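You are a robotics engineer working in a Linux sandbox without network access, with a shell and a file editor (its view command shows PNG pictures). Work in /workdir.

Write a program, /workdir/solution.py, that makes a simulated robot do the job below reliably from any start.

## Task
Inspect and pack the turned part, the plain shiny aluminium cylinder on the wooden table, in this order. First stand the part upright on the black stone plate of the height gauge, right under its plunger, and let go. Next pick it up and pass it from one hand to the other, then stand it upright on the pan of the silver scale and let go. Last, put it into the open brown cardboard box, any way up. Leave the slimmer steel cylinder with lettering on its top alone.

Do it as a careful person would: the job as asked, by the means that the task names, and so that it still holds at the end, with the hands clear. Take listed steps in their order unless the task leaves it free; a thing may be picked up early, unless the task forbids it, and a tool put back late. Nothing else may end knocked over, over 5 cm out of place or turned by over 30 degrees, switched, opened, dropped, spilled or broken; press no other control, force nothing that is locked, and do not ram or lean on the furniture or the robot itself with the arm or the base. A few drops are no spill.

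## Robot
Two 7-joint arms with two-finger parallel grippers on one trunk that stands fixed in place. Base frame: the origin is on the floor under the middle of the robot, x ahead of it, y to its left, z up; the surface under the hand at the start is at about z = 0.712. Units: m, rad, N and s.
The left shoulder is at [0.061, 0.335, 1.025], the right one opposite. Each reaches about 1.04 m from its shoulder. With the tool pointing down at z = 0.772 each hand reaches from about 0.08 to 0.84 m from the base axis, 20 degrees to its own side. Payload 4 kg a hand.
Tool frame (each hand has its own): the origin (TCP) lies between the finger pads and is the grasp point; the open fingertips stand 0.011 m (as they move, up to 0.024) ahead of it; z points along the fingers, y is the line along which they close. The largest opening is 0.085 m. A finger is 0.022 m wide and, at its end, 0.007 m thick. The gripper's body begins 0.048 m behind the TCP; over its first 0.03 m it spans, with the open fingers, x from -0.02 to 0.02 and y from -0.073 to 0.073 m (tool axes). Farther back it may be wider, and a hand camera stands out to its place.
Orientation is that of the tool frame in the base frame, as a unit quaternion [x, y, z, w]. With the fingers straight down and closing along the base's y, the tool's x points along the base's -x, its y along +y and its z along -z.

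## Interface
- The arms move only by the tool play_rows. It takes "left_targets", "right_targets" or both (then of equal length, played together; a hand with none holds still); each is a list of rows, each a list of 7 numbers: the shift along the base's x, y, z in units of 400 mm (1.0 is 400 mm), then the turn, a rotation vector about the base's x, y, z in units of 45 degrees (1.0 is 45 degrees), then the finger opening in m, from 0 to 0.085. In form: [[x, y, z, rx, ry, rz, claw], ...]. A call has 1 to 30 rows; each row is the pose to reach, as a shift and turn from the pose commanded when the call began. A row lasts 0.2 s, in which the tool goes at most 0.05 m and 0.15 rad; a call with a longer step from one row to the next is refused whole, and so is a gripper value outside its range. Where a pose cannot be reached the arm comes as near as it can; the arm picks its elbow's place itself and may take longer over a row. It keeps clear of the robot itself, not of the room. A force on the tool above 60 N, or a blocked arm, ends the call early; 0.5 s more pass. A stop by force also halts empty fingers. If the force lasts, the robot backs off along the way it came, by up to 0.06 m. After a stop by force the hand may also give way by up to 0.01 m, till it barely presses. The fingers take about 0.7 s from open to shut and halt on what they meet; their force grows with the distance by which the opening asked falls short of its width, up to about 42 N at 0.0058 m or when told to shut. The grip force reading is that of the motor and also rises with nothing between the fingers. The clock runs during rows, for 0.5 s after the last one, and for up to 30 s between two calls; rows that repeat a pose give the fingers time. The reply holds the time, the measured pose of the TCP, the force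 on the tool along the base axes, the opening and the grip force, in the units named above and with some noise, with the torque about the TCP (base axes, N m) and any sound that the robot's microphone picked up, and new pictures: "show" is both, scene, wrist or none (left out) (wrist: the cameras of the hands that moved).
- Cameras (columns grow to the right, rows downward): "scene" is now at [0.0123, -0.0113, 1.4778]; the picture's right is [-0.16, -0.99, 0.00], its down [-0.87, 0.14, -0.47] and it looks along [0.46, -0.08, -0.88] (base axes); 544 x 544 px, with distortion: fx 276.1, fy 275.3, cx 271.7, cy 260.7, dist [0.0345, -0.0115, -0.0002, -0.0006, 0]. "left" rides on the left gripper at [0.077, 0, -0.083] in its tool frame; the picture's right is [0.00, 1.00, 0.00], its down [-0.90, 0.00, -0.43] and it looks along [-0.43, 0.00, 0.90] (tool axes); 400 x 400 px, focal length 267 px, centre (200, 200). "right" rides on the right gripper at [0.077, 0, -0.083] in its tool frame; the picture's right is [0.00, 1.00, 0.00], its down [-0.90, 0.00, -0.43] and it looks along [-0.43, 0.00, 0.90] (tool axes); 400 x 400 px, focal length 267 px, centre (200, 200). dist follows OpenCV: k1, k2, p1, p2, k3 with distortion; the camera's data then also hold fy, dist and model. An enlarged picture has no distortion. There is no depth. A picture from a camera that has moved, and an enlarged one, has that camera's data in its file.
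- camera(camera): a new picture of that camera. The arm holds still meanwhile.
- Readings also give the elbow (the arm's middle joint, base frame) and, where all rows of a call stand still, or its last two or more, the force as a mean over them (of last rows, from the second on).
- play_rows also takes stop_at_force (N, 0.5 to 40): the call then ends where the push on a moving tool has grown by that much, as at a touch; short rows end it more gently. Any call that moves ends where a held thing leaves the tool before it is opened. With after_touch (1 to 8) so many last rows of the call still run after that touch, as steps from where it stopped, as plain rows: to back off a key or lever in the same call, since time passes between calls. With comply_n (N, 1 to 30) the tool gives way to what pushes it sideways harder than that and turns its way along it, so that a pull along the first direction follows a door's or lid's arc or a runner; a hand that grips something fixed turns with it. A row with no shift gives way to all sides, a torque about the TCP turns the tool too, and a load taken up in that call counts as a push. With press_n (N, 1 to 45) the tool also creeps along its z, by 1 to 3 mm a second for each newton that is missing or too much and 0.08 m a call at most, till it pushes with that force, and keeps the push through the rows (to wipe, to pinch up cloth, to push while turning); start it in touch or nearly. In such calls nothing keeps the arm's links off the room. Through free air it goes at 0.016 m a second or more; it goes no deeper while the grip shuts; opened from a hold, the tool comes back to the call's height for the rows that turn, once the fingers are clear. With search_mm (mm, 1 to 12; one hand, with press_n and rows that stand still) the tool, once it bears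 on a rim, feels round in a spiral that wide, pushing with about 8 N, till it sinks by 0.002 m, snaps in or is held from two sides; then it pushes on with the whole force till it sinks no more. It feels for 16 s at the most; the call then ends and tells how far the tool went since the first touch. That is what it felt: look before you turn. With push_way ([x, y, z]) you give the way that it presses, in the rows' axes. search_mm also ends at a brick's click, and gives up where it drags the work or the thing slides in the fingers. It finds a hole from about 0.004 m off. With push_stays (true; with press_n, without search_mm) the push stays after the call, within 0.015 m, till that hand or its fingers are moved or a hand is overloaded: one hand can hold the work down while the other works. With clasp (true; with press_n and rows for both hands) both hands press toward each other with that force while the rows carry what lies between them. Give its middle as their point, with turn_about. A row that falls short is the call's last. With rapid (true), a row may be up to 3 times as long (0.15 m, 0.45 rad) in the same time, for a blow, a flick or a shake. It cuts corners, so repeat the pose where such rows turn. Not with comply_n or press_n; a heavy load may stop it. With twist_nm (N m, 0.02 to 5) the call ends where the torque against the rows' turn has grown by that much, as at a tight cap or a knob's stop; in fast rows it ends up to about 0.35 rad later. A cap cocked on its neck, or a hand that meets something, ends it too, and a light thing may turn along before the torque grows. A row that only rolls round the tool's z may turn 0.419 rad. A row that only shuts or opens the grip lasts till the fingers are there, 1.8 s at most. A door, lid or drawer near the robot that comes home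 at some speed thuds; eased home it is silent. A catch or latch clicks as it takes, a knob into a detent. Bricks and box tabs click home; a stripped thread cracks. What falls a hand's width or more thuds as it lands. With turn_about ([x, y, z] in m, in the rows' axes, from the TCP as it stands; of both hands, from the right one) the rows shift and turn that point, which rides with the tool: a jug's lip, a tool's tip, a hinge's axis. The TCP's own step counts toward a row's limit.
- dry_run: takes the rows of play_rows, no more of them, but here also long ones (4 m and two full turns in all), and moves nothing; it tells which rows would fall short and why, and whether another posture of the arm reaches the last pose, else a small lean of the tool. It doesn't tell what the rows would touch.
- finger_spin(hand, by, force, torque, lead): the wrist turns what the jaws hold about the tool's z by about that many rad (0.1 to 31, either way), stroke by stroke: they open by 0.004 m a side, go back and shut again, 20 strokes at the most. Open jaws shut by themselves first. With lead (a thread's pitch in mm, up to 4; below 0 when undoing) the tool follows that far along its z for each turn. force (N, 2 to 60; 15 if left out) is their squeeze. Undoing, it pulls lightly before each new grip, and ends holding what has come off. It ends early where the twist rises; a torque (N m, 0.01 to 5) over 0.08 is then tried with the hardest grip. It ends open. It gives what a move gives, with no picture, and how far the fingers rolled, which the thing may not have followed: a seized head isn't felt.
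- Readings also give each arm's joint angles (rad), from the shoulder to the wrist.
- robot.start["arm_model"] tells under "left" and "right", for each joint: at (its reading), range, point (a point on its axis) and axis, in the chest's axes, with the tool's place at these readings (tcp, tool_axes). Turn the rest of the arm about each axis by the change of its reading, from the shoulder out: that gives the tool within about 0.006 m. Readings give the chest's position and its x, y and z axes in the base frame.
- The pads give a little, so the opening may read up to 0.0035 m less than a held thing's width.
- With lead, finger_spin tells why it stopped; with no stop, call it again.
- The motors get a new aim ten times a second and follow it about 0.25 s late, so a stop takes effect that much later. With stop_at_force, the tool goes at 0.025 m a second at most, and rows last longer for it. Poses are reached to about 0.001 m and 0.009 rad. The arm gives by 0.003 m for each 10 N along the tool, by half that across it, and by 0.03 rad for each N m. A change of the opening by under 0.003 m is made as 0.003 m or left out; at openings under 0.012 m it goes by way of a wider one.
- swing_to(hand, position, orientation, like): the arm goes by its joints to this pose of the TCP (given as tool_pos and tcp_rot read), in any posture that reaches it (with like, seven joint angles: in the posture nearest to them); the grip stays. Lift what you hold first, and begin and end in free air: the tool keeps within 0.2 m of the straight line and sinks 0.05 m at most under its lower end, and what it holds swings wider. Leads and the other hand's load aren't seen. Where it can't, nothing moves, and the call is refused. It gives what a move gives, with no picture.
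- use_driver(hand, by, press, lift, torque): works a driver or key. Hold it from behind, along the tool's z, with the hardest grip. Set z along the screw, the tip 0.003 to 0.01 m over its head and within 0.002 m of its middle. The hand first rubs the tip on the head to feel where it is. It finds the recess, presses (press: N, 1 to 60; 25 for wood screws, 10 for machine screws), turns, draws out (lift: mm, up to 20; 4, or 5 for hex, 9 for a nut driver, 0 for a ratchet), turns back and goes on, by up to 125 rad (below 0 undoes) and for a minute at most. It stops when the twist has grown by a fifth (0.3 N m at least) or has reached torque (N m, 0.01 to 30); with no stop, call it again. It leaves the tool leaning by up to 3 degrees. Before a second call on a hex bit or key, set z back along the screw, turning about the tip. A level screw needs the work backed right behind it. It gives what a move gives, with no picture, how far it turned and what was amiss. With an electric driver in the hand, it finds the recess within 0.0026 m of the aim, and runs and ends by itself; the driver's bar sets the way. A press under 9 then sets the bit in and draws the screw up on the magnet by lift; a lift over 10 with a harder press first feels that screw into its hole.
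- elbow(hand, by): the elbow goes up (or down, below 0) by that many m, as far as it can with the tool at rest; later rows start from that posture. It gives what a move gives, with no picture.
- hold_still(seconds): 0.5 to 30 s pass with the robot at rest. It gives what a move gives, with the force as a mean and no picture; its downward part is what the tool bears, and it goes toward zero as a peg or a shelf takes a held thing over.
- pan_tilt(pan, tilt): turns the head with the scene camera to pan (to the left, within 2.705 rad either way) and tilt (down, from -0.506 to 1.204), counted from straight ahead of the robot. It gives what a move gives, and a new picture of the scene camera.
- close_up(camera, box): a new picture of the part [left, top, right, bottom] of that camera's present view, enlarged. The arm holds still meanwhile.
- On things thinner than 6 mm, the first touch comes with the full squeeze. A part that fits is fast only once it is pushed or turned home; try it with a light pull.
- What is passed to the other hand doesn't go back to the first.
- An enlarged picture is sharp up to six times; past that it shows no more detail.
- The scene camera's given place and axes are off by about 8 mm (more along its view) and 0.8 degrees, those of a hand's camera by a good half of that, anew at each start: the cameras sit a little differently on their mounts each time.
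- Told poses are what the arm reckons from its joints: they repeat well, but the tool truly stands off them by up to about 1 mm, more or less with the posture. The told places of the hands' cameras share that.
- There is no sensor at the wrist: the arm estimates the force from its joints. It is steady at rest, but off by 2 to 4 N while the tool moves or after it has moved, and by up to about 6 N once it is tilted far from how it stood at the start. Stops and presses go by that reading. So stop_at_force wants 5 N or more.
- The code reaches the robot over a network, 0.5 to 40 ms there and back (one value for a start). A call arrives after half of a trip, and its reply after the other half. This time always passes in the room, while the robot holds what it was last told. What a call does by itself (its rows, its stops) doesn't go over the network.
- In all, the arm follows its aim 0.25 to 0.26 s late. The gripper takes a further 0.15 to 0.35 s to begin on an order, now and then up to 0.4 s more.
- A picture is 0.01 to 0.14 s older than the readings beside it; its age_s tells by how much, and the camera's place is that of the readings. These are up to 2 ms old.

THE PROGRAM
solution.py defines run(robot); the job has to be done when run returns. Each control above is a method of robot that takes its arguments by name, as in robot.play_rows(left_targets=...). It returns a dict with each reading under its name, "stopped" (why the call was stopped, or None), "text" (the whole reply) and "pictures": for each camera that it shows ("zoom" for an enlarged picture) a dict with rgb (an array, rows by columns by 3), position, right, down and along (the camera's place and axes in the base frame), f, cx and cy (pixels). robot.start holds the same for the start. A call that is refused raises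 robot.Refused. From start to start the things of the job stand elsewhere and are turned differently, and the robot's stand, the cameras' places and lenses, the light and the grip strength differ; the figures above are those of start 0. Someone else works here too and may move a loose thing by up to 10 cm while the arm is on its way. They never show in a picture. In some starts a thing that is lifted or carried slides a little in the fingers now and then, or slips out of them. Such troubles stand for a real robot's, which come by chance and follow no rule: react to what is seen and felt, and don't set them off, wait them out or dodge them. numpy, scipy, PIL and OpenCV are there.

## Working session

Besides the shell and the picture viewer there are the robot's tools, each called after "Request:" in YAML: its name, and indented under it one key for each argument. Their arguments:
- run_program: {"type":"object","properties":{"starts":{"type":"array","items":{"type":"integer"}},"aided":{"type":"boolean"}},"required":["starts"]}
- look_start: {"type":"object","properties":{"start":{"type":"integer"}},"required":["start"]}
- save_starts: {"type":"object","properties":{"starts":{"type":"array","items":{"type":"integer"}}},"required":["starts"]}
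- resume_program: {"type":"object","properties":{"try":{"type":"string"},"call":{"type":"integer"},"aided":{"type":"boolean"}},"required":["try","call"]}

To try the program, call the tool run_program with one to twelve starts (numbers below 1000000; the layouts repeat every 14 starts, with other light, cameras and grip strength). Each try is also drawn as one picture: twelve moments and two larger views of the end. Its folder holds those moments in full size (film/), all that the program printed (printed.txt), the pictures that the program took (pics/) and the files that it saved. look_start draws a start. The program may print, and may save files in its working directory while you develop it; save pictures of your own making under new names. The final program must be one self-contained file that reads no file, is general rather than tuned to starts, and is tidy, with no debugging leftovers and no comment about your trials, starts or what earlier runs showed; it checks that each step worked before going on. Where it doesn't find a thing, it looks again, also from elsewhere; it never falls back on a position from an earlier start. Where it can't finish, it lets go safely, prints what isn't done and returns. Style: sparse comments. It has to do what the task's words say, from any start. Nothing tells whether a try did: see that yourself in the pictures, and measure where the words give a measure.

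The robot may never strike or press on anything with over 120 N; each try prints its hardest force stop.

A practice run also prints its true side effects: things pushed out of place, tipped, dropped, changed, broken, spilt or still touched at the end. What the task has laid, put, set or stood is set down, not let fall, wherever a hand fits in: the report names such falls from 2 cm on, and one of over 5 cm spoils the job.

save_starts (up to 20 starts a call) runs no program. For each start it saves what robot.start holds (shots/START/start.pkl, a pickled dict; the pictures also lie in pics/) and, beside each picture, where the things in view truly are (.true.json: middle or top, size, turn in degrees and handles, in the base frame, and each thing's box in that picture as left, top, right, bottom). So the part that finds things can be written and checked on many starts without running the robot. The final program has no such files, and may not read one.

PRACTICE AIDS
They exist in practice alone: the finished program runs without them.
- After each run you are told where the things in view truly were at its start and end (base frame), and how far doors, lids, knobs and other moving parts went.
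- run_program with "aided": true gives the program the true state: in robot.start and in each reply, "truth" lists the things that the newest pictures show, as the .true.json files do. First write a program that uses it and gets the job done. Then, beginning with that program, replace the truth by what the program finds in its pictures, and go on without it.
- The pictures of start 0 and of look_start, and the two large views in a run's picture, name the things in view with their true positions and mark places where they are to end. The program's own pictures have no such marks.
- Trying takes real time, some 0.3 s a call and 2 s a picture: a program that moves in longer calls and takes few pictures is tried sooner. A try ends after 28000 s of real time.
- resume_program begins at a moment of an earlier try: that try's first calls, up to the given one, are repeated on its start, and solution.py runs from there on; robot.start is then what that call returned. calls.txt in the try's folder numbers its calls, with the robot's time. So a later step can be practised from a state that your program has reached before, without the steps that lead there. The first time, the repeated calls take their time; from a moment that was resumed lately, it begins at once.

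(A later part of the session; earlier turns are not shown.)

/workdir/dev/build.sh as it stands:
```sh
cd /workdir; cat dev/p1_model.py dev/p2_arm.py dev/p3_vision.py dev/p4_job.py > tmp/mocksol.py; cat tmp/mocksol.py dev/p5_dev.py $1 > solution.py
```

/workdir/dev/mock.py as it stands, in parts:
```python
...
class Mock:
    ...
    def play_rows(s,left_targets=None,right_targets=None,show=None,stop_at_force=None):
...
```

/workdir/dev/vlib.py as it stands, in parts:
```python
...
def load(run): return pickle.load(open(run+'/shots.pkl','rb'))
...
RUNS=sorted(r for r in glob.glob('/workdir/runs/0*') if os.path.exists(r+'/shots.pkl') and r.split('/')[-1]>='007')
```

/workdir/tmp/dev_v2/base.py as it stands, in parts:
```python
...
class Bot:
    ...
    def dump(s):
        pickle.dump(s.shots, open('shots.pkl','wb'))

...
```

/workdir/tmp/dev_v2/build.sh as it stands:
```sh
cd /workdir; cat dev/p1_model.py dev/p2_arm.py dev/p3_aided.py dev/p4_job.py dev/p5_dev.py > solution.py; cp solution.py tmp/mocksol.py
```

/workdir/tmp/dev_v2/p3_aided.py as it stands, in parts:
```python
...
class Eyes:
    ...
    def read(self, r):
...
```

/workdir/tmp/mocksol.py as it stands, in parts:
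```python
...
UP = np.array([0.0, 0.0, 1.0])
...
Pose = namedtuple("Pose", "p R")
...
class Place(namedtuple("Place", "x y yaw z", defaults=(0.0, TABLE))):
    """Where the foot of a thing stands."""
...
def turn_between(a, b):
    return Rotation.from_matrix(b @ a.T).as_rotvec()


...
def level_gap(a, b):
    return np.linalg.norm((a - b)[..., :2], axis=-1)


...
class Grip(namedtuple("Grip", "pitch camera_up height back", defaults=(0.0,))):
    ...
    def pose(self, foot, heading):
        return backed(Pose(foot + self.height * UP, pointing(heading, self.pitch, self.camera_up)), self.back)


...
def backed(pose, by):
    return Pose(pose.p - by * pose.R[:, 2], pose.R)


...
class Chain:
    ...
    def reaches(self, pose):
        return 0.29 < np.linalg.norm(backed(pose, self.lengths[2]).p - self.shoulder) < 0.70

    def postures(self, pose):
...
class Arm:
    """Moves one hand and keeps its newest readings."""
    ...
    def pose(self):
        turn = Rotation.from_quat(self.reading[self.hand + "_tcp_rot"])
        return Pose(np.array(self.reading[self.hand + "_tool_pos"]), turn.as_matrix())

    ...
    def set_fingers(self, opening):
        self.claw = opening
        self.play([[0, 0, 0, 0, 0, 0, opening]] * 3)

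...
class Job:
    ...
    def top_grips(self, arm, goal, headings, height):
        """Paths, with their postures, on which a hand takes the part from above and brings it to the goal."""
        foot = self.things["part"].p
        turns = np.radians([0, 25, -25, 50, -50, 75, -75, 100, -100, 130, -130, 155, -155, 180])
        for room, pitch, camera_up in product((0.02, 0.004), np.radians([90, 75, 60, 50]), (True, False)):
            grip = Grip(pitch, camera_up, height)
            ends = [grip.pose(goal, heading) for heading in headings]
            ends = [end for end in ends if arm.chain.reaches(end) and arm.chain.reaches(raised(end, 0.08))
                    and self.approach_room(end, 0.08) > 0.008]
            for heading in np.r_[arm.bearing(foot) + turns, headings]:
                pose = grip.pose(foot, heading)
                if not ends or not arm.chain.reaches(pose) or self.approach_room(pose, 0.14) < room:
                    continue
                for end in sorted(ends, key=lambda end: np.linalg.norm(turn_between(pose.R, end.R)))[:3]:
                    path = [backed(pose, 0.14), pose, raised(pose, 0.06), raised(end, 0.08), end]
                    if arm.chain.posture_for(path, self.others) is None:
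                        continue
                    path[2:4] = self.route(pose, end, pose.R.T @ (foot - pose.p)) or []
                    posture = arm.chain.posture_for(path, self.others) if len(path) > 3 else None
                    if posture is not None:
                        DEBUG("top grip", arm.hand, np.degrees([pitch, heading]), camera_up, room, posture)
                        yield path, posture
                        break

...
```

```bash
cd /workdir; cat > dev/g15.py <<'EOF'
exec(open('/workdir/dev/vlib.py').read())
R=[]
for run in [r for r in RUNS if r.split('/')[-1]>='012']:
    for k,e in enumerate(load(run)):
        if e['cam']=='scene': continue
        p=Pose(*e['pose']); sh=np.array([0.061,0.335*(1 if e['cam']=='left' else -1),1.025])
        R.append((round(float(np.linalg.norm(backed(p,0.3095).p-sh)),4),run[-11:],k,e['tag'],e['cam'],e['hold'] is not None))
R.sort(reverse=True); seen=set()
for r in R:
    if r[0]>0.668 and (r[1],r[3]) not in seen: print(r); seen.add((r[1],r[3]))
EOF
python3 dev/g15.py | head -70; grep -n "0\.70\|reaches" dev/mock.py | head
```

```text
(0.6985, '013_start13', 28, 'take', 'left', False)
(0.698, '/012_start9', 106, 'confirm/weigh', 'right', False)
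(0.6963, '/012_start8', 98, 'take', 'right', False)
(0.6948, '016_start38', 57, 'confirm/weigh', 'right', False)
(0.694, '016_start25', 8, 'take', 'left', False)
(0.6937, '/013_start8', 81, 'take', 'right', False)
(0.6934, '016_start36', 14, 'measure_hold', 'left', True)
(0.6928, '/014_start6', 105, 'take', 'right', False)
(0.6923, '015_start25', 8, 'take', 'left', False)
(0.6922, '/013_start7', 19, 'take', 'left', False)
(0.6921, '019_start48', 80, 'take', 'right', False)
(0.6917, '016_start36', 13, 'take', 'left', False)
(0.6916, '/013_start6', 57, 'take', 'right', False)
(0.6906, '019_start53', 8, 'take', 'left', False)
(0.6902, '020_start64', 75, 'measure_hold', 'right', True)
(0.69, '014_start11', 20, 'take', 'left', False)
(0.6898, '016_start39', 8, 'take', 'left', False)
(0.6895, '020_start62', 81, 'take', 'right', False)
(0.6889, '/013_start5', 15, 'measure_hold', 'left', True)
(0.6879, '/012_start1', 8, 'take', 'left', False)
(0.6878, '016_start34', 70, 'take', 'right', False)
(0.6875, '/014_start1', 8, 'take', 'left', False)
(0.6872, '015_start29', 8, 'take', 'left', False)
(0.6871, '/012_start9', 104, 'weigh', 'right', True)
(0.6871, '/012_start9', 103, 'measure_hold', 'right', True)
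(0.6869, '020_start57', 8, 'take', 'left', False)
(0.6868, '020_start64', 170, 'take', 'right', False)
(0.6868, '/013_start1', 10, 'take', 'left', False)
(0.6863, '020_start61', 15, 'measure_hold', 'left', True)
(0.686, '020_start61', 35, 'measure_hold/weigh', 'right', True)
(0.6859, '016_start33', 56, 'weigh', 'right', True)
(0.6859, '016_start33', 55, 'measure_hold', 'right', True)
(0.6857, '012_start13', 35, 'take', 'left', False)
(0.6853, '019_start47', 33, 'measure_hold', 'left', True)
(0.6851, '016_start36', 54, 'weigh', 'right', True)
(0.6848, '016_start43', 8, 'take', 'left', False)
(0.6847, '/013_start8', 34, 'measure_hold/weigh', 'right', True)
(0.6842, '/012_start8', 35, 'measure_hold/weigh', 'right', True)
(0.684, '019_start50', 50, 'measure_hold/weigh', 'right', True)
(0.684, '016_start38', 55, 'weigh', 'right', True)
(0.684, '016_start38', 54, 'measure_hold', 'right', True)
(0.6839, '016_start33', 36, 'measure_hold/weigh', 'right', True)
(0.6832, '/012_start5', 33, 'measure_hold/weigh', 'right', True)
(0.683, '019_start50', 51, 'measure_hold', 'right', True)
(0.6829, '015_start22', 116, 'take', 'right', False)
(0.6827, '020_start64', 49, 'measure_hold/weigh', 'right', True)
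(0.6827, '/014_start8', 114, 'measure_hold', 'right', True)
(0.6827, '/014_start8', 113, 'measure_hold/weigh', 'right', True)
(0.682, '/012_start7', 46, 'take', 'left', False)
(0.6819, '/013_start3', 60, 'take', 'right', False)
(0.6816, '/013_start5', 34, 'measure_hold/weigh', 'right', True)
(0.6815, '019_start47', 52, 'measure_hold/weigh', 'right', True)
(0.6815, '016_start36', 36, 'measure_hold/weigh', 'right', True)
(0.6815, '/013_start8', 35, 'measure_hold', 'right', True)
(0.6814, '015_start21', 69, 'take', 'right', False)
(0.6812, '/013_start9', 141, 'take', 'right', False)
(0.6808, '015_start22', 89, 'measure_hold/weigh', 'right', True)
(0.6805, '020_start65', 52, 'take', 'left', False)
(0.6805, '015_start22', 90, 'measure_hold', 'right', True)
(0.6803, '/012_start8', 36, 'measure_hold', 'right', True)
(0.6802, '019_start49', 45, 'take', 'right', False)
(0.6801, '/012_start5', 34, 'measure_hold', 'right', True)
(0.6799, '/012_start3', 68, 'take', 'right', False)
(0.6795, '016_start35', 44, 'take', 'right', False)
(0.6783, '019_start47', 74, 'weigh', 'right', True)
(0.6782, '019_start47', 79, 'take', 'right', False)
(0.678, '020_start63', 56, 'take', 'right', False)
(0.6779, '/013_start6', 56, 'confirm/weigh', 'right', False)
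(0.6778, '015_start31', 42, 'take', 'right', False)
(0.6777, '020_start59', 72, 'take', 'right', False)
```

```bash
cd /workdir; cat > dev/ex3.py <<'EOF'

def run(robot):
    arm=Arm(robot,'right'); arm.claw=0.0
    def go(d,n=1,**kw):
        p=arm.pose
        rows=[[*(np.array(d)*(i+1)/n/0.4).tolist(),0,0,0,0.0] for i in range(n)]
        dr=robot.dry_run(right_targets=rows)['text']
        arm.reading=robot.play_rows(right_targets=rows,show='none',**kw)
        print(d,n,'->',(arm.pose.p-p.p).round(4),arm.joints,round(np.linalg.norm(backed(arm.pose,arm.chain.lengths[2]).p-arm.chain.shoulder),4),arm.reading['right_wrist_force'],'|',dr[:150],'|',arm.reading['stopped'],arm.reading['time'])
    go((0,0,0.016),4); go((0,0,0.016)); go((0,0,0.016)); go((0,0,0.03)); go((0.005,0,0)); go((0.01,0,0),2);go((0.01,0,0),2); go((0,0,-0.02)); go((0,0,0.02)); go((-0.05,0,0),2); go((0.05,0,0),2)
EOF
sh dev/build.sh dev/ex3.py
```

```text
(no output)
```

Request:
resume_program:
  try: "020_start64"
  call: 257
  aided: true

```text
start 64: the program ran to its end; ended at 454 s after 22 calls; force stops 0; side effects: part is still touched; picture: runs/022_start64/film.png
truly, at the start (base frame, m): turned aluminium part middle [0.726, -0.092, 0.746], turned -146.0 degrees; measuring spot top [0.887, 0.22, 0.752], turned -180.0 degrees; bench scale pan top [0.872, -0.198, 0.73], turned 180.0 degrees; small shipping box middle [0.441, -0.146, 0.751], turned -172.0 degrees; steel setting master middle [0.532, 0.2, 0.746], turned 180.0 degrees
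truly, at the end (base frame, m): turned aluminium part middle [0.92, -0.539, 0.746], turned 93.0 degrees; measuring spot top [0.887, 0.22, 0.752], turned -180.0 degrees; bench scale pan top [0.872, -0.198, 0.73], turned 180.0 degrees; small shipping box middle [0.441, -0.146, 0.751], turned -172.0 degrees; bench scale middle [0.872, -0.18, 0.721], turned 180.0 degrees
(0, 0, 0.016) 4 -> [-0.0033  0.0018  0.0011] [-0.426  1.353 -0.586  0.75   0.939  0.515 -0.464] 0.6817 [1.0, -0.3, -10.2] | every row is in reach | None 443.8
(0, 0, 0.016) 1 -> [-0.0031  0.0013 -0.0003] [-0.433  1.356 -0.613  0.749  0.951  0.541 -0.459] 0.6821 [0.9, -1.5, -7.4] | every row is in reach | stopped in row 1 (right hand): the arm was blocked; the commanded pose is now the measured one 445.0
(0, 0, 0.016) 1 -> [-0.0045  0.0024  0.0006] [-0.435  1.349 -0.621  0.752  0.939  0.562 -0.447] 0.6812 [1.7, -0.7, -8.3] | every row is in reach | None 445.7
(0, 0, 0.03) 1 -> [-0.0062  0.0028  0.0016] [-0.435  1.344 -0.628  0.742  0.895  0.606 -0.41 ] 0.683 [0.8, -1.2, -8.5] | every row is in reach | stopped in row 1 (right hand): the arm was blocked; the commanded pose is now the measured one 446.9
(0.005, 0, 0) 1 -> [ 0.0043  0.     -0.0011] [-0.426  1.356 -0.63   0.714  0.892  0.614 -0.4  ] 0.6861 [-0.1, -0.7, -8.0] | every row is in reach | None 447.6
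(0.01, 0, 0) 2 -> [0.0099 0.0014 0.0002] [-0.407  1.384 -0.649  0.639  0.876  0.649 -0.358] 0.6954 [-1.0, -1.4, -6.8] | every row is in reach | None 448.6
(0.01, 0, 0) 2 -> [ 0.0093 -0.0007  0.    ] [-0.386  1.417 -0.668  0.55   0.859  0.691 -0.307] 0.705 [0.4, -1.2, -8.6] | every row is in reach | None 449.5
(0, 0, -0.02) 1 -> [ 0.0038 -0.0014 -0.002 ] [-0.375  1.424 -0.649  0.543  0.864  0.674 -0.319] 0.7057 [-2.5, 0.3, 6.0] | every row is in reach | None 450.2
(0, 0, 0.02) 1 -> [-0.0045  0.0012  0.0004] [-0.384  1.417 -0.661  0.55   0.846  0.691 -0.3  ] 0.7056 [1.3, -1.5, -9.0] | every row is in reach | None 450.9
(-0.05, 0, 0) 2 -> [-0.0474  0.0003  0.0029] [-0.469  1.278 -0.588  0.906  0.939  0.529 -0.511] 0.659 [0.9, -1.4, -9.6] | every row is in reach | None 452.6
(0.05, 0, 0) 2 -> [ 0.0482  0.0004 -0.003 ] [-0.384  1.426 -0.682  0.534  0.86   0.707 -0.297] 0.7067 [0.8, -1.3, -6.0] | every row is in reach | None 453.5
```

```bash
cd /workdir; cat > dev/g15.py <<'EOF'
exec(open('/workdir/dev/vlib.py').read())
R=[]
for run in [r for r in RUNS if r.split('/')[-1]>='012' and r.split('/')[-1]<'021']:
    log=load(run)
    for k,e in enumerate(log):
        if e['cam']=='scene' or e['hold'] is None: continue
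        p=Pose(*e['pose']); sh=np.array([0.061,0.335*(1 if e['cam']=='left' else -1),1.025])
        w=level_gap(backed(p,0.3095).p,sh); t=level_gap(p.p,sh)
        prev=Pose(*log[k-1]['pose'])
        R.append((round(float(w+t)/2,3),round(float(w),3),round(float(t),3),run[-11:],k,e['tag'],e['cam'],log[k-1]['tag'],round(float(p.p[2]-prev.p[2]),4)))
pickle.dump(R,open('/workdir/tmp/R.pkl','wb'))
R.sort(reverse=True); seen=set()
for r in R:
    if r[7]=='take' and abs(r[8])>0.002: print(r)
print()
for r in R:
    if (r[3],r[5]) not in seen: print(r); seen.add((r[3],r[5]))
EOF
python3 dev/g15.py > tmp/o0; head -30 tmp/o0; grep -A25 '^$' tmp/o0
```

```text
(0.754, 0.678, 0.83, '019_start47', 72, 'measure_hold', 'right', 'take', 0.0153)
(0.753, 0.676, 0.83, '016_start33', 62, 'measure_hold', 'right', 'take', 0.0265)
(0.749, 0.672, 0.826, '020_start61', 48, 'measure_hold', 'right', 'take', 0.0255)
(0.749, 0.671, 0.826, '016_start36', 60, 'measure_hold', 'right', 'take', 0.0221)
(0.747, 0.671, 0.824, '018_start25', 19, 'measure_hold', 'left', 'take', 0.0281)
(0.744, 0.666, 0.821, '/014_start8', 137, 'measure_hold', 'right', 'take', 0.0263)
(0.742, 0.664, 0.82, '015_start22', 103, 'measure_hold', 'right', 'take', 0.0251)
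(0.731, 0.692, 0.771, '016_start36', 14, 'measure_hold', 'left', 'take', 0.0178)
(0.723, 0.683, 0.763, '020_start64', 28, 'measure_hold', 'left', 'take', 0.0636)
(0.713, 0.635, 0.79, '/014_start8', 11, 'measure_hold', 'left', 'take', 0.0193)
(0.712, 0.635, 0.789, '/013_start8', 11, 'measure_hold', 'left', 'take', 0.0146)
(0.712, 0.635, 0.789, '/012_start8', 11, 'measure_hold', 'left', 'take', 0.0141)
(0.712, 0.634, 0.789, '015_start22', 11, 'measure_hold', 'left', 'take', 0.0177)
(0.711, 0.671, 0.752, '016_start25', 45, 'measure_hold', 'right', 'take', 0.0256)
(0.711, 0.671, 0.751, '018_start25', 58, 'measure_hold', 'right', 'take', 0.0243)
(0.711, 0.671, 0.75, '015_start25', 85, 'measure_hold', 'right', 'take', 0.023)
(0.711, 0.633, 0.789, '020_start64', 14, 'measure_hold', 'left', 'take', 0.0145)
(0.71, 0.669, 0.75, '014_start11', 121, 'measure_hold', 'right', 'take', 0.0246)
(0.71, 0.634, 0.787, '019_start50', 12, 'measure_hold', 'left', 'take', 0.0128)
(0.706, 0.667, 0.746, '016_start39', 45, 'measure_hold', 'right', 'take', 0.0258)
(0.706, 0.666, 0.746, '014_start11', 108, 'measure_hold', 'right', 'take', 0.027)
(0.702, 0.664, 0.741, '/014_start8', 25, 'measure_hold', 'left', 'take', 0.052)
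(0.7, 0.632, 0.768, '015_start22', 42, 'measure_hold', 'left', 'take', 0.0572)
(0.696, 0.62, 0.773, '016_start33', 51, 'measure_hold', 'right', 'take', 0.017)
(0.686, 0.646, 0.726, '/014_start8', 83, 'measure_hold', 'left', 'take', 0.0576)
(0.677, 0.6, 0.755, '016_start36', 49, 'measure_hold', 'right', 'take', 0.0184)
(0.675, 0.636, 0.714, '/014_start1', 92, 'measure_hold', 'right', 'take', 0.0198)
(0.675, 0.636, 0.713, '/013_start1', 122, 'measure_hold', 'right', 'take', 0.0177)
(0.673, 0.634, 0.712, '020_start57', 50, 'measure_hold', 'right', 'take', 0.019)
(0.671, 0.632, 0.709, '016_start43', 54, 'measure_hold', 'right', 'take', 0.0196)

(0.784, 0.69, 0.878, '020_start64', 75, 'measure_hold', 'right', 'measure_hold', -0.0412)
(0.756, 0.685, 0.828, '016_start33', 56, 'weigh', 'right', 'measure_hold', 0.0)
(0.756, 0.685, 0.828, '016_start33', 55, 'measure_hold', 'right', 'measure_hold', 0.0028)
(0.756, 0.684, 0.827, '016_start36', 55, 'measure_hold', 'right', 'weigh', -0.0201)
(0.756, 0.677, 0.834, '019_start47', 60, 'measure_hold', 'right', 'weigh', 0.0004)
(0.756, 0.677, 0.834, '019_start47', 59, 'weigh', 'right', 'measure_hold', 0.0)
(0.755, 0.684, 0.826, '016_start36', 54, 'weigh', 'right', 'measure_hold', 0.0)
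(0.752, 0.673, 0.831, '/013_start5', 41, 'weigh', 'right', 'measure_hold', 0.0)
(0.752, 0.673, 0.831, '/013_start5', 40, 'measure_hold', 'right', 'measure_hold', 0.0016)
(0.752, 0.672, 0.831, '/012_start5', 41, 'measure_hold', 'right', 'weigh', -0.0214)
(0.751, 0.672, 0.831, '/012_start5', 40, 'weigh', 'right', 'measure_hold', 0.0)
(0.749, 0.678, 0.819, '/014_start8', 132, 'measure_hold', 'right', 'weigh', -0.0226)
(0.749, 0.672, 0.826, '020_start61', 48, 'measure_hold', 'right', 'take', 0.0255)
(0.748, 0.676, 0.82, '/014_start8', 131, 'weigh', 'right', 'measure_hold', 0.0)
(0.747, 0.671, 0.824, '018_start25', 19, 'measure_hold', 'left', 'take', 0.0281)
(0.746, 0.667, 0.825, '020_start61', 42, 'weigh', 'right', 'measure_hold', 0.0)
(0.744, 0.665, 0.824, '019_start50', 59, 'measure_hold', 'right', 'weigh', -0.0204)
(0.744, 0.665, 0.823, '019_start50', 58, 'weigh', 'right', 'measure_hold', 0.0)
(0.742, 0.664, 0.82, '015_start22', 103, 'measure_hold', 'right', 'take', 0.0251)
(0.742, 0.663, 0.821, '/012_start8', 43, 'weigh', 'right', 'measure_hold', 0.0)
(0.742, 0.663, 0.821, '/012_start8', 42, 'measure_hold', 'right', 'measure_hold', 0.0018)
(0.742, 0.662, 0.821, '/013_start8', 42, 'weigh', 'right', 'measure_hold', 0.0)
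(0.742, 0.662, 0.821, '/013_start8', 41, 'measure_hold', 'right', 'measure_hold', 0.0025)
(0.741, 0.662, 0.82, '015_start22', 97, 'weigh', 'right', 'measure_hold', 0.0)
(0.736, 0.682, 0.79, '020_start61', 35, 'measure_hold/weigh', 'right', 'measure_hold', 0.0392)
```

```bash
cd /workdir; cat > dev/g16.py <<'EOF'
exec(open('/workdir/dev/vlib.py').read())
keep=pickle.load(open('/workdir/tmp/first.pkl','rb')); L={}
for run,log in keep:
    s=int(run.split('start')[1]); t=log[0]['true']
    if 'part' in t: L.setdefault(s%14,[]).append((s,t))
for k in sorted(L):
    s,t=L[k][0]; p=Place(*t['part']).p
    print(k,s,'part',p[:2].round(3),'dist L',round(level_gap(p,np.array([0.061,0.335,0])),3),'R',round(level_gap(p,np.array([0.061,-0.335,0])),3),'gauge',np.round(t['gauge'][:3],2),'scale',np.round(t['scale'][:2],2),'box',np.round(t['box'][:3],2),[ (s,np.round(t['part'][:2],2).tolist()) for s,t in L[k][1:] if level_gap(Place(*t['part']).p,p)>0.005])
EOF
python3 dev/g16.py; cat > dev/g17.py <<'EOF'
exec(open('/workdir/dev/vlib.py').read())
for run in [r for r in RUNS if '012'<=r.split('/')[-1]<'021' and r.split('/')[-1][:3] not in('014','017','018')]:
    log=load(run); t=[(e['t'],Place(*e['true']['part']).p,e['tag']) for e in log if 'part' in e['true']]
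    k=next(i for i,e in enumerate(t) if 'measure_hold' in e[2])
    d=t[k-1][1]-t[0][1]
    if np.linalg.norm(d)>0.008: print(run[-11:],t[0][1][:2],d[:2],round(np.linalg.norm(d),3))
EOF
python3 dev/g17.py; sed -n 1,200p dev/mock.py
```

```text
0 56 part [0.387 0.115] dist L 0.393 R 0.556 gauge [0.62 0.32 0.  ] scale [ 0.64 -0.08] box [ 0.37 -0.33  1.15] []
1 57 part [ 0.603 -0.043] dist L 0.661 R 0.616 gauge [0.72 0.3  0.  ] scale [ 0.74 -0.1 ] box [ 0.4  -0.35  1.57] []
2 58 part [0.389 0.088] dist L 0.411 R 0.535 gauge [0.67 0.21 0.  ] scale [ 0.69 -0.19] box [ 0.32 -0.08 -0.68] []
3 59 part [0.375 0.069] dist L 0.412 R 0.512 gauge [0.67 0.24 0.  ] scale [ 0.69 -0.16] box [ 0.44 -0.28  0.4 ] []
4 60 part [ 0.418 -0.076] dist L 0.544 R 0.441 gauge [0.65 0.22 0.  ] scale [ 0.67 -0.18] box [ 0.42 -0.35  2.74] []
5 61 part [0.555 0.156] dist L 0.525 R 0.697 gauge [0.82 0.37 0.  ] scale [ 0.84 -0.03] box [ 0.45 -0.22  0.91] []
6 62 part [0.562 0.087] dist L 0.559 R 0.655 gauge [0.67 0.29 0.  ] scale [ 0.69 -0.11] box [ 0.4  -0.39  1.82] []
7 63 part [ 0.497 -0.051] dist L 0.582 R 0.52 gauge [0.69 0.12 0.  ] scale [ 0.71 -0.28] box [ 0.38 -0.33 -1.55] []
8 64 part [ 0.726 -0.092] dist L 0.79 R 0.708 gauge [0.85 0.22 0.  ] scale [ 0.87 -0.18] box [ 0.44 -0.15  0.14] []
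9 65 part [ 0.389 -0.009] dist L 0.475 R 0.462 gauge [0.72 0.1  0.  ] scale [ 0.74 -0.3 ] box [ 0.44 -0.28  2.04] []
10 52 part [ 0.401 -0.086] dist L 0.541 R 0.421 gauge [0.72 0.12 0.  ] scale [ 0.74 -0.28] box [ 0.44 -0.32  2.11] []
11 53 part [0.691 0.118] dist L 0.666 R 0.776 gauge [0.77 0.25 0.  ] scale [ 0.79 -0.15] box [ 0.5  -0.22 -0.12] [(25, [0.67, -0.22])]
12 54 part [ 0.518 -0.075] dist L 0.614 R 0.526 gauge [0.72 0.21 0.  ] scale [ 0.74 -0.19] box [ 0.4  -0.36  0.35] []
13 55 part [ 0.45  -0.044] dist L 0.543 R 0.486 gauge [0.68 0.22 0.  ] scale [ 0.7  -0.18] box [ 0.31 -0.44 -1.71] []
"""Kinematic stand-in for the robot: planner tests only."""
import sys, json, pickle, time, importlib.util, numpy as np
spec=importlib.util.spec_from_file_location('S','/workdir/tmp/mocksol.py'); S=importlib.util.module_from_spec(spec); spec.loader.exec_module(S)
from scipy.spatial.transform import Rotation
def layout(i):
    T={}
    for j in (i%14,i%14+14):
        try: ts=json.load(open(f'/workdir/shots/{j}/pics/000_scene.true.json'))['things']
        except FileNotFoundError: continue
        for t in ts:
            if t['name'].startswith('turned'): T['part']=S.Place(*t['centre'][:2])
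            if t['name'].startswith('small'): T['box']=S.Place(*t['centre'][:2],np.radians(t['yaw']))
            if t['name'].startswith('steel'): T['master']=S.Place(*t['centre'][:2])
    m=T['master']; T['gauge']=S.Place(m.x+0.32,m.y+0.02); T['scale']=S.Place(m.x+0.34,m.y-0.38)
    if i>=14:
        g=np.random.default_rng(i)
        for n,r in (('part',0.1),('box',0.1)):
            for _ in range(200):
                p=T[n]; q=S.Place(p.x+g.uniform(-r,r),p.y+g.uniform(-r,r),g.uniform(-3.14,3.14))
                pts=q.at(np.array([0]),0,0.005) if n=='part' else q.at(*np.meshgrid(np.linspace(-.084,.084,9),np.linspace(-.047,.047,5)),0.005)
                oth={k:v for k,v in T.items() if k!=n}
                if S.distance(pts,oth).min()>(0.05 if n=='part' else 0.02) and q.x>m.x-0.06 and (n=='box' or np.hypot(q.x-T['box'].x,q.y-T['box'].y)>0.08): T[n]=q; break
    return T
def dropper(i):
    g=np.random.default_rng(i+1000); left=[2]
    def drop(s,h,f):
        if not left[0]: return False
        for name,size in (('gauge',S.PLATE),('scale',S.SCALE),('box',S.BOX)):
            q=s.T[name].local(f); d=np.array(size[:2])-np.abs(q[:2])
            if -0.03<d.min()<0 and g.random()<0.35:
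                ax=d.argmin(); way=np.zeros(2); way[ax]=np.sign(q[ax]); p=s.T[name].at(*(q[:2]+(0.065+d.min())*way))
                if S.distance(p,{k:v for k,v in s.T.items() if k!='part'})<0.05: return False
                del s.T['part']; s.T['lying']=S.Place(p[0],p[1],s.T[name].yaw+np.arctan2(way[1],way[0])+0.15*g.normal()); left[0]-=1; s.drops.append((h,name)); return True
        if g.random()<0.03 and np.ptp(S.ground(s.T,f+0.035*S.RING))==0 and f[2]-S.ground(s.T,f)<0.06:
            s.T['part']=S.Place(f[0],f[1],0,S.ground(s.T,f)); left[0]-=1; s.drops.append((h,'flat')); return True
        return False
    return drop
class Mock:
    class Refused(Exception): pass
    def __init__(s,i):
        s.start=pickle.load(open(f'/workdir/shots/{i%14}/start.pkl','rb')); s.T=layout(i); s.t=0
        s.ch={h:S.Chain(s.start['arm_model'][h],np.array(s.start['chest position'])) for h in ('left','right')}
        s.q={h:s.ch[h].at.copy() for h in s.ch}; s.open={h:0.085 for h in s.ch}; s.hold={}; s.room=9; s.calls=0; s.pics=0; s.drop=dropper(i) if '-d' in sys.argv else None; s.drops=[]; s.why=''
    def pose(s,h): return s.ch[h].forward(s.q[h])[0]
    def reply(s,stop=None):
        r={'stopped':stop,'text':'','time':s.t}
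        for h in s.ch:
            p=s.pose(h); r.update({h+'_tool_pos':p.p,h+'_tcp_rot':Rotation.from_matrix(p.R).as_quat(),h+'_joint angles':s.q[h],h+'_opening':s.open[h],h+'_wrist_force':[0,0,0],h+'_grasp_force':0})
        return r
    def check(s,h):
        oth={k:v for k,v in s.T.items() if k not in S.PART_NAMES}
        c=S.clearance([s.pose(h)],oth,s.open[h])
        if c<min(s.room,0.003):
            fs=[]; f=sys._getframe()
            while f: fs.append(f.f_code.co_name); f=f.f_back
            s.why=(h,[x for x in fs[2:9] if x not in('sab','play','move')],min(oth,key=lambda k:S.clearance([s.pose(h)],{k:oth[k]},s.open[h])),s.drops[-1:])
        s.room=min(s.room,c)
    def play_rows(s,left_targets=None,right_targets=None,show=None,stop_at_force=None):
        h='left' if left_targets else 'right'; rows=np.array(left_targets or right_targets); b=s.pose(h); s.calls+=1
        assert len(rows)<=30 and np.linalg.norm(np.diff(np.r_[[[0]*3],rows[:,:3]],axis=0),axis=1).max()*0.4<=0.05
        for r in rows:
            q=s.ch[h].solve(s.q[h],S.Pose(b.p+r[:3]*0.4,S.turned(r[3:6]*np.pi/4)@b.R)); s.t+=0.2
            if q is None or np.any(q<s.ch[h].limits[:,0]) or np.any(q>s.ch[h].limits[:,1]): print('  mock: short',h,q); break
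            s.q[h]=q; p=s.pose(h)
            nm='part' if 'part' in s.T else 'lying'
            if r[6]<0.06 and h not in s.hold:
                c=s.T[nm].p+[0,0,0.034]
                if np.linalg.norm(c-p.p)<0.04: s.hold[h]=p.R.T@(c-p.p); s.open[h]=0.064; s.T['part']=s.T.pop(nm)
                else: s.open[h]=0
            elif r[6]>0.06: s.hold.pop(h,None); s.open[h]=r[6]
            s.check(h)
            if h in s.hold:
                f=p.p+p.R@s.hold[h]-[0,0,0.034]; lvl=S.ground(s.T,f)
                s.T['part']=S.Place(f[0],f[1],0,max(f[2],lvl))
                if stop_at_force and f[2]<lvl-0.001: return s.reply('touch')
                if s.drop and len(s.hold)==1 and f[2]>lvl+0.005 and s.drop(s,h,f): s.hold.pop(h); s.open[h]=0; return s.reply('the held thing left the tool')
        s.t+=0.5
        return s.reply()
    def swing_to(s,hand,position,orientation,like):
        s.t+=7; s.calls+=1; s.q[hand]=s.ch[hand].solve(np.array(like),S.Pose(np.array(position),Rotation.from_quat(orientation).as_matrix())); return s.reply()
    def hold_still(s,seconds): return s.reply()
    def pan_tilt(s,**k): return s.reply()
class Eyes:
    def __init__(s,robot): s.robot=robot; s.things={}; s.ruled_out=[]
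    def overview(s): return []
    def view(s,arm): s.robot.pics+=1
    def survey(s,*a,**k): s.things.clear(); s.things.update(s.robot.T); s.things['part']=s.things.pop('lying',None) or s.things['part']
    def turn_scale(s,v): pass
    def has_moved(s,v,n): return False
    def measure(s,view,name,*a,**k):
        if name in s.robot.T: s.things[name]=s.robot.T[name]; return s.things[name]
    def measure_toppled(s,view): del s.things['part']; return s.measure(view,'lying')
    def measure_hold(s,arm,*a,**k): s.robot.pics+=1; arm.hold=arm.pose.R.T@(s.robot.T['part'].p-arm.pose.p); return True
S.Eyes=Eyes
verbose='-v' in sys.argv
S.DEBUG=(lambda *a: print('   ',*a)) if verbose else (lambda *a: None)
if '-i' in sys.argv:
    import inspect
    _play=S.Arm.play; ST={}
    def sab(arm,rows,**k):
        r=_play(arm,rows,**k); fs=[]; f=sys._getframe()
        while f: fs.append(f.f_code.co_name); f=f.f_back
        if ST['left'] and not {'clear_hands','look_round','withdraw'}&set(fs):
            ST['n']+=1
            if ST['n']>=ST['next']:
                ST.update(n=0,next=int(ST['g'].integers(6,26)),left=ST['left']-1); arm.robot.drops.append(fs[1:5]); raise S.Trouble('slipped (injected)')
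        return r
    S.Arm.play=sab
a,b=int(sys.argv[1]),int(sys.argv[2])
for i in range(a,b):
    m=Mock(i); t=time.time(); T0=dict(m.T)
    if '-i' in sys.argv: g=np.random.default_rng(i); ST.update(g=g,n=0,next=int(g.integers(2,26)),left=4)
    out=[]; S.print=lambda *a: out.append(' '.join(map(str,a))); S.run(m)
    out=[o for o in out if 'slipped' not in o]; res='ok' if out==['Done.'] else str(m.drops)+str(out[:2]+out[-1:])
    end=m.T['box'].local((m.T.get('part') or m.T['lying']).p)
    if '-q' not in sys.argv or res!='ok' or np.abs(end).max()>0.01 or m.room<0.003: print(i,res,'room %.4f'%m.room,'sim %.0f'%m.t,'calls',m.calls,'pics',m.pics,'cpu %.1f'%(time.time()-t),np.round(end,3),m.why,flush=True)Traceback (most recent call last):
  File "/workdir/dev/g17.py", line 4, in <module>
    k=next(i for i,e in enumerate(t) if 'measure_hold' in e[2])
StopIteration
```

```bash
cd /workdir; cat > dev/g17.py <<'EOF'
exec(open('/workdir/dev/vlib.py').read())
n=0
for run in [r for r in RUNS if '012'<=r.split('/')[-1]<'021' and r.split('/')[-1][:3] not in('014','017','018')]:
    log=load(run); t=[(e['t'],Place(*e['true']['part']).p,e['tag']) for e in log if 'part' in e['true']]
    k=next((i for i,e in enumerate(t) if 'measure_hold' in e[2]),None)
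    if k is None: print('none',run); continue
    d=t[k-1][1]-t[0][1]; n+=1
    if np.linalg.norm(d)>0.008: print(run[-11:],t[0][1][:2],d[:2],round(np.linalg.norm(d),3),[e[2] for e in t[:k]].count('take'))
print(n)
EOF
python3 dev/g17.py
```

```text
none /workdir/runs/012_start0
/012_start1 [ 0.603 -0.043] [0.049 0.197] 0.203 6
012_start13 [ 0.45  -0.044] [0.218 0.133] 0.256 9
/012_start2 [0.389 0.088] [ 0.135 -0.038] 0.14 9
/012_start3 [0.375 0.069] [0.074 0.146] 0.164 9
/012_start6 [0.562 0.087] [ 0.033 -0.04 ] 0.052 6
none /workdir/runs/012_start7
/012_start9 [ 0.389 -0.009] [0.109 0.1  ] 0.148 6
/013_start0 [0.387 0.115] [0.134 0.05 ] 0.144 124
/013_start1 [ 0.603 -0.043] [0.044 0.197] 0.202 12
013_start13 [ 0.45  -0.044] [0.159 0.105] 0.191 54
/013_start2 [0.389 0.088] [0.061 0.085] 0.105 6
/013_start3 [0.375 0.069] [0.074 0.099] 0.124 9
/013_start7 [ 0.497 -0.051] [0.13  0.017] 0.132 6
/013_start9 [ 0.389 -0.009] [0.147 0.077] 0.166 9
015_start24 [ 0.401 -0.086] [ 0.034 -0.045] 0.056 6
016_start36 [ 0.726 -0.092] [0.008 0.051] 0.052 6
016_start37 [ 0.389 -0.009] [-0.043 -0.088] 0.098 6
016_start42 [0.387 0.115] [-0.012  0.054] 0.055 6
019_start44 [0.389 0.088] [0.073 0.083] 0.111 6
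019_start45 [0.375 0.069] [0.09 0.13] 0.159 9
019_start47 [0.555 0.156] [0.079 0.07 ] 0.106 6
019_start48 [0.562 0.087] [0.032 0.055] 0.065 9
019_start49 [ 0.497 -0.051] [-0.049  0.026] 0.055 6
019_start51 [ 0.389 -0.009] [0.127 0.083] 0.152 6
019_start52 [ 0.401 -0.086] [0.148 0.048] 0.156 9
019_start53 [0.691 0.118] [-0.081  0.001] 0.081 12
020_start57 [ 0.603 -0.043] [0.01  0.051] 0.052 6
020_start60 [ 0.418 -0.076] [-0.045  0.072] 0.085 6
020_start62 [0.562 0.087] [-0.052 -0.024] 0.057 6
020_start64 [ 0.726 -0.092] [0.035 0.061] 0.07 6
64
```

```bash
cd /workdir; cat > dev/ex3.py <<'EOF'

def run(robot):
    arm=Arm(robot,'right'); arm.claw=0.0
    p0=arm.pose; way=(arm.chain.shoulder-p0.p)*[1,1,0]; way/=np.linalg.norm(way)
    def to(p):
        d=p-arm.pose.p
        arm.reading=robot.play_rows(right_targets=[[*(d*(i+1)/2/0.4).tolist(),*(turn_between(arm.pose.R,p0.R)/(np.pi/4)*(i+1)/2).tolist(),arm.claw] for i in range(2)],show='none')
        w=level_gap(backed(arm.pose,arm.chain.lengths[2]).p,arm.chain.shoulder); t=level_gap(arm.pose.p,arm.chain.shoulder)
        print((arm.pose.p-p).round(4),arm.joints,'w %.3f t %.3f mean %.3f'%(w,t,(w+t)/2),arm.reading['right_wrist_force'],arm.reading['stopped'])
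    for b in (0.005,0.01,0.015,0.02,0.025,0.03,0.04):
        print('in',b); to(p0.p+b*way); to(p0.p+b*way+0.03*UP); to(p0.p+b*way)
    print('empty'); to(p0.p); arm.set_fingers(0.085); to(p0.p+0.03*UP); to(p0.p+0.06*UP)
EOF
sh dev/build.sh dev/ex3.py
```

```text
(no output)
```

Request:
resume_program:
  try: "020_start64"
  call: 257
  aided: true

```text
start 64: the program ran to its end; ended at 471 s after 25 calls; force stops 0; side effects: none; picture: runs/023_start64/film.png
truly, at the start (base frame, m): turned aluminium part middle [0.726, -0.092, 0.746], turned -146.0 degrees; measuring spot top [0.887, 0.22, 0.752], turned -180.0 degrees; bench scale pan top [0.872, -0.198, 0.73], turned 180.0 degrees; small shipping box middle [0.441, -0.146, 0.751], turned -172.0 degrees; steel setting master middle [0.532, 0.2, 0.746], turned 180.0 degrees
truly, at the end (base frame, m): turned aluminium part middle [0.912, -0.55, 0.746], turned 93.0 degrees; measuring spot top [0.887, 0.22, 0.752], turned -180.0 degrees; bench scale pan top [0.872, -0.198, 0.73], turned 180.0 degrees; small shipping box middle [0.441, -0.146, 0.751], turned -172.0 degrees; bench scale middle [0.872, -0.18, 0.721], turned 180.0 degrees
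commanded pose is now the measured one
[-0.0002  0.0004  0.0005] [-0.435  1.33  -0.56   0.817  0.969  0.468 -0.525] w 0.672 t 0.870 mean 0.771 [-0.6, -0.4, -8.0] None
in 0.015
[ 0.0002 -0.0003  0.0005] [-0.433  1.314 -0.534  0.85   0.979  0.447 -0.557] w 0.667 t 0.865 mean 0.766 [2.1, -0.5, -7.4] None
[-0.0064  0.0027 -0.0255] [-0.442  1.299 -0.548  0.869  0.962  0.469 -0.541] w 0.665 t 0.858 mean 0.761 [0.6, -0.7, -10.3] None
[ 0.0058 -0.0023  0.0255] [-0.433  1.279 -0.527  0.864  0.972  0.435 -0.564] w 0.666 t 0.871 mean 0.768 [1.0, -1.2, -9.7] None
in 0.02
[ 0.0011 -0.0006  0.0014] [-0.433  1.297 -0.513  0.88   0.967  0.428 -0.569] w 0.663 t 0.861 mean 0.762 [1.1, -1.2, -9.0] None
[-0.005   0.0016 -0.0162] [-0.449  1.276 -0.557  0.894  0.981  0.473 -0.564] w 0.661 t 0.855 mean 0.758 [0.3, -0.8, -10.2] None
[ 0.0062 -0.0018  0.0218] [-0.436  1.276 -0.527  0.883  0.993  0.435 -0.586] w 0.663 t 0.866 mean 0.765 [0.9, 0.1, -10.4] None
in 0.025
[-0.0007 -0.0004  0.    ] [-0.433  1.278 -0.483  0.932  1.002  0.387 -0.634] w 0.654 t 0.854 mean 0.754 [4.0, -1.5, 0.7] None
[-0.0007  0.     -0.0031] [-0.454  1.25  -0.543  0.918  0.963  0.454 -0.555] w 0.657 t 0.854 mean 0.755 [1.3, -1.9, -8.5] None
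[-0.      0.0006 -0.0003] [-0.429  1.279 -0.482  0.922  0.981  0.396 -0.614] w 0.655 t 0.855 mean 0.755 [1.2, -1.1, -3.6] None
in 0.03
[ 0.0006 -0.0003 -0.0001] [-0.428  1.265 -0.457  0.956  0.991  0.368 -0.646] w 0.650 t 0.851 mean 0.750 [3.7, -1.8, -1.5] None
[0.     0.0001 0.0026] [-0.466  1.239 -0.576  0.937  1.011  0.475 -0.583] w 0.654 t 0.850 mean 0.752 [0.5, -0.3, -10.4] None
[ 0.0004  0.0004 -0.0002] [-0.442  1.276 -0.506  0.946  1.035  0.4   -0.656] w 0.652 t 0.850 mean 0.751 [1.0, -0.4, -6.9] None
in 0.04
[-0.0004 -0.0004  0.    ] [-0.44   1.244 -0.463  1.009  1.049  0.358 -0.709] w 0.641 t 0.840 mean 0.740 [2.8, -0.5, -0.8] None
[-0.0004 -0.0003 -0.0019] [-0.459  1.208 -0.51   1.011  1.018  0.407 -0.648] w 0.641 t 0.840 mean 0.740 [1.5, -0.8, -7.4] None
[ 0.0004  0.0008 -0.0004] [-0.433  1.241 -0.445  1.014  1.037  0.344 -0.712] w 0.640 t 0.840 mean 0.740 [1.6, -1.1, -4.7] None
empty
[-0.0022 -0.0003 -0.0003] [-0.429  1.358 -0.592  0.752  0.96   0.504 -0.476] w 0.681 t 0.878 mean 0.779 [-2.4, 0.9, -2.3] None
[ 0.0009  0.0004 -0.003 ] [-0.424  1.321 -0.593  0.752  0.946  0.532 -0.468] w 0.681 t 0.881 mean 0.781 [1.6, -0.5, -4.9] None
[ 0.0001 -0.0001  0.0011] [-0.435  1.278 -0.623  0.749  0.911  0.585 -0.428] w 0.681 t 0.880 mean 0.781 [0.3, -0.5, -5.3] None
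```

```bash
cd /workdir; cp tmp/mocksol.py tmp/mocksol_before.py; python3 - <<'EOF'
s=open('dev/p2_arm.py').read()
old='''        return 0.29 < np.linalg.norm(backed(pose, self.lengths[2]).p - self.shoulder) < 0.70
'''
new='''        """Whether a pose is in reach, and near enough for the shoulder to lift the part there."""
        wrist = backed(pose, self.lengths[2]).p
        return 0.29 < np.linalg.norm(wrist - self.shoulder) < 0.70 and level_gap((wrist + pose.p) / 2, self.shoulder) < 0.745
'''
for f in ('dev/p1_model.py','dev/p2_arm.py'):
    s=open(f).read()
    if old in s: open(f,'w').write(s.replace(old,new)); print(f)
s=open('dev/p4_job.py').read()
s=s.replace("np.radians([90, 75, 60, 50])","np.radians([90, 75, 60, 50, 40, 30])")
open('dev/p4_job.py','w').write(s)
EOF
sh dev/build.sh; export OMP_NUM_THREADS=1; (python3 dev/mock.py 0 7 -v > tmp/o0 & python3 dev/mock.py 7 14 -v > tmp/o1; wait); cat tmp/o0 tmp/o1 | grep "top grip\|meeting\|^[0-9]" | cut -c1-150
```

```text
dev/p1_model.py
    top grip left [ 90.         -33.97539816] True 0.02 [-0.03839447  0.54945106 -0.88779027  1.89788268  0.52367724  0.94476166
    meeting [0.48  0.12  0.762] [-70.  62.  30.] [ 0.16473851  0.79508088 -0.62491735  1.31190115 -0.04827146  1.00745529
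    top grip right [90.         22.43583963] True 0.02 [ 0.16515878  0.90945184 -0.55426477  0.95219114  0.43682665  1.37910736
0 ok room 0.0100 sim 215 calls 99 pics 53 cpu 3.2 [ 0.    -0.     0.004] 
    top grip left [90.         -9.85845861] True 0.02 [ 0.4416131   1.02962136 -0.51283145  0.75267708  0.43823164  1.43585148
    meeting [0.63  0.12  0.787] [-90.  62.  30.] [ 0.19535298  0.9130124  -0.55388091  0.93875526  0.00588685  1.11856901
    top grip right [75.         18.10205353] True 0.02 [ 0.05001296  0.87214732 -0.57786951  1.09804778  0.52961345  1.03713428
1 ok room 0.0101 sim 213 calls 101 pics 56 cpu 3.8 [-0.    -0.     0.004] 
    top grip left [ 90.         -36.94192776] True 0.02 [ 0.05239936  0.57147032 -0.85072649  1.84476869  0.51822904  0.96327098
    meeting [0.54  0.    0.762] [-70.  62.  30.] [-0.05472813  0.81835676 -0.61004786  1.25733611 -0.06230361  1.14617096
    top grip right [90.         11.09363148] True 0.02 [ 0.00153206  0.96286046 -0.53254584  0.82690053  0.43406402  1.43678839
2 ok room 0.0101 sim 209 calls 96 pics 51 cpu 3.1 [0.    0.    0.004] 
    top grip left [ 90.        -40.2293342] True 0.02 [ 0.11207313  0.57226327 -0.84850269  1.84257031  0.51758031  0.96378953
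    meeting [0.54  0.03  0.762] [-70.  62.  30.] [ 0.00807326  0.83390766 -0.60062761  1.2201369  -0.06070997  1.14169542
    top grip right [90.         13.67121394] True 0.02 [ 0.05781921  0.97998867 -0.52570774  0.7857069   0.43275236  1.45613536
3 ok room 0.0082 sim 214 calls 96 pics 50 cpu 3.1 [ 0.    -0.     0.004] 
    top grip left [ 90.         -48.97504972] True 0.02 [ 0.50525988  0.77239213 -0.63737814  1.3667644   0.47119969  1.15483635
    meeting [0.54  0.03  0.787] [-70.  62.  30.] [ 0.00955386  0.80905303 -0.60799339  1.18211607 -0.06441979  1.19877845
    top grip right [90.         12.69109054] True 0.02 [ 8.07350096e-04  9.19058744e-01 -5.50560195e-01  9.30836795e-01
4 ok room 0.0100 sim 211 calls 98 pics 52 cpu 3.6 [-0.     0.     0.004] 
    top grip left [ 90.         -19.91736275] True 0.02 [-0.03165328  0.74441635 -0.66038349  1.43371163  0.47849212  1.12690477
    meeting [0.66  0.18  0.787] [-90.  52.  15.] [ 0.20523873  1.01207189 -0.52473609  0.85232896 -0.17844059  1.04593726
5 []['Trouble: the right hand finds no grip on the part', 'Trouble: the right hand finds no grip on the part', 'Not done: the part was not put into th
    top grip left [ 90.         -26.33592993] True 0.02 [ 0.13229669  0.80200586 -0.6190884   1.2973243   0.46682662  1.18539501
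    meeting [0.54  0.09  0.762] [-70.  62.  30.] [ 0.13598776  0.87469823 -0.57812899  1.12336377 -0.05364969  1.1464607
    top grip right [90.         18.05955413] True 0.02 [ 0.1597356   1.0211971  -0.51103877  0.68745999  0.43126916  1.50241192
6 ok room 0.0101 sim 207 calls 97 pics 52 cpu 3.1 [-0.    -0.     0.004] 
    top grip left [ 90.         -41.48808767] True 0.02 [ 0.43288693  0.84375734 -0.59273059  1.19755994  0.4588813   1.22954302
    meeting [ 0.63  -0.06   0.787] [-70.  62.  30.] [-0.05237882  0.97035376 -0.52926363  0.80338293 -0.0579404   1.47687046
    top grip right [90.          3.28690043] True 0.02 [-0.11907877  0.98779931 -0.52349694  0.76767078  0.43302729  1.46461232
7 ok room 0.0101 sim 208 calls 97 pics 52 cpu 5.7 [0.    0.    0.004] 
    top grip left [ 60.         -32.68160224] True 0.02 [ 0.25909626  0.88522928 -0.58589387  1.34256028  0.82612914  0.5908776
    meeting [0.72  0.03  0.787] [-90.  52.  30.] [-0.00776652  1.0641961  -0.50706841  0.72499318 -0.21666566  1.25869865
8 []['Trouble: the right hand finds no grip on the part', 'Trouble: the right hand finds no grip on the part', 'Not done: the part was not put into th
    top grip left [ 90.         -71.30152314] True 0.02 [ 0.34463811  0.66170826 -0.73332919  1.62879398  0.49548967  1.04561157
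    meeting [ 0.63  -0.09   0.787] [-70.  62.  30.] [-0.10407472  0.9625524  -0.53225103  0.82270279 -0.05572312  1.48814432
    top grip right [75.          1.28581934] True 0.02 [-0.29739506  0.80587395 -0.61794725  1.25653945  0.55686345  0.97055616
9 ok room 0.0101 sim 201 calls 95 pics 51 cpu 3.4 [0.    0.    0.004] 
    top grip left [ 90.         -51.01134705] True 0.02 [ 0.53607863  0.76628557 -0.64158404  1.380616    0.47232394  1.14899589
    meeting [ 0.6   -0.09   0.762] [-70.  62.  30.] [-0.15474531  0.90863814 -0.56150891  1.04246023 -0.05289254  1.33615069
    top grip right [75.          2.73725307] True 0.02 [-0.27163022  0.80594773 -0.61764872  1.25565232  0.5563082   0.97103008
10 ok room 0.0101 sim 203 calls 98 pics 55 cpu 3.0 [ 0.    -0.     0.004] 
    top grip left [ 90.         -69.00980585] True 0.02 [ 0.17557373  1.05055331 -0.50693657  0.70335377  0.43774392  1.45905496
    meeting [0.66  0.06  0.787] [-90.  62.  30.] [ 0.10056424  0.93038824 -0.54625508  0.89859082 -0.0179162   1.18413973
    top grip right [75.        13.0630934] True 0.02 [ 0.01602051  0.95040656 -0.54207361  0.9133126   0.50473693  1.11795366
11 ok room 0.0101 sim 211 calls 95 pics 49 cpu 3.1 [0.    0.    0.004] 
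    top grip left [ 90.         -41.86032618] True 0.02 [ 0.48752751  0.90955792 -0.55906147  1.04100133  0.44927184  1.30064359
    meeting [0.63  0.03  0.787] [-70.  62.  30.] [ 0.11479561  1.02224503 -0.51080493  0.67887906 -0.05808116  1.4794604
    top grip right [75.        10.9359141] True 0.02 [-0.11075887  0.82668281 -0.60376357  1.20581584  0.54693952  0.991448
12 ok room 0.0101 sim 210 calls 99 pics 54 cpu 4.8 [ 0.    -0.     0.004] 
    top grip left [ 90.        -44.2064239] True 0.02 [ 0.42005215  0.77098717 -0.6389151   1.37005416  0.47182032  1.15364225
    meeting [0.57  0.03  0.762] [-50.  62.  30.] [ 0.17465136  1.07010017 -0.50047777  0.65296511 -0.03913051  1.59978901
    top grip right [75.         12.09002387] True 0.02 [-0.14798324  0.76007359 -0.64816749  1.36311884  0.57532332  0.92749996
13 ok room 0.0101 sim 212 calls 101 pics 56 cpu 3.3 [0.    0.    0.004] 
```

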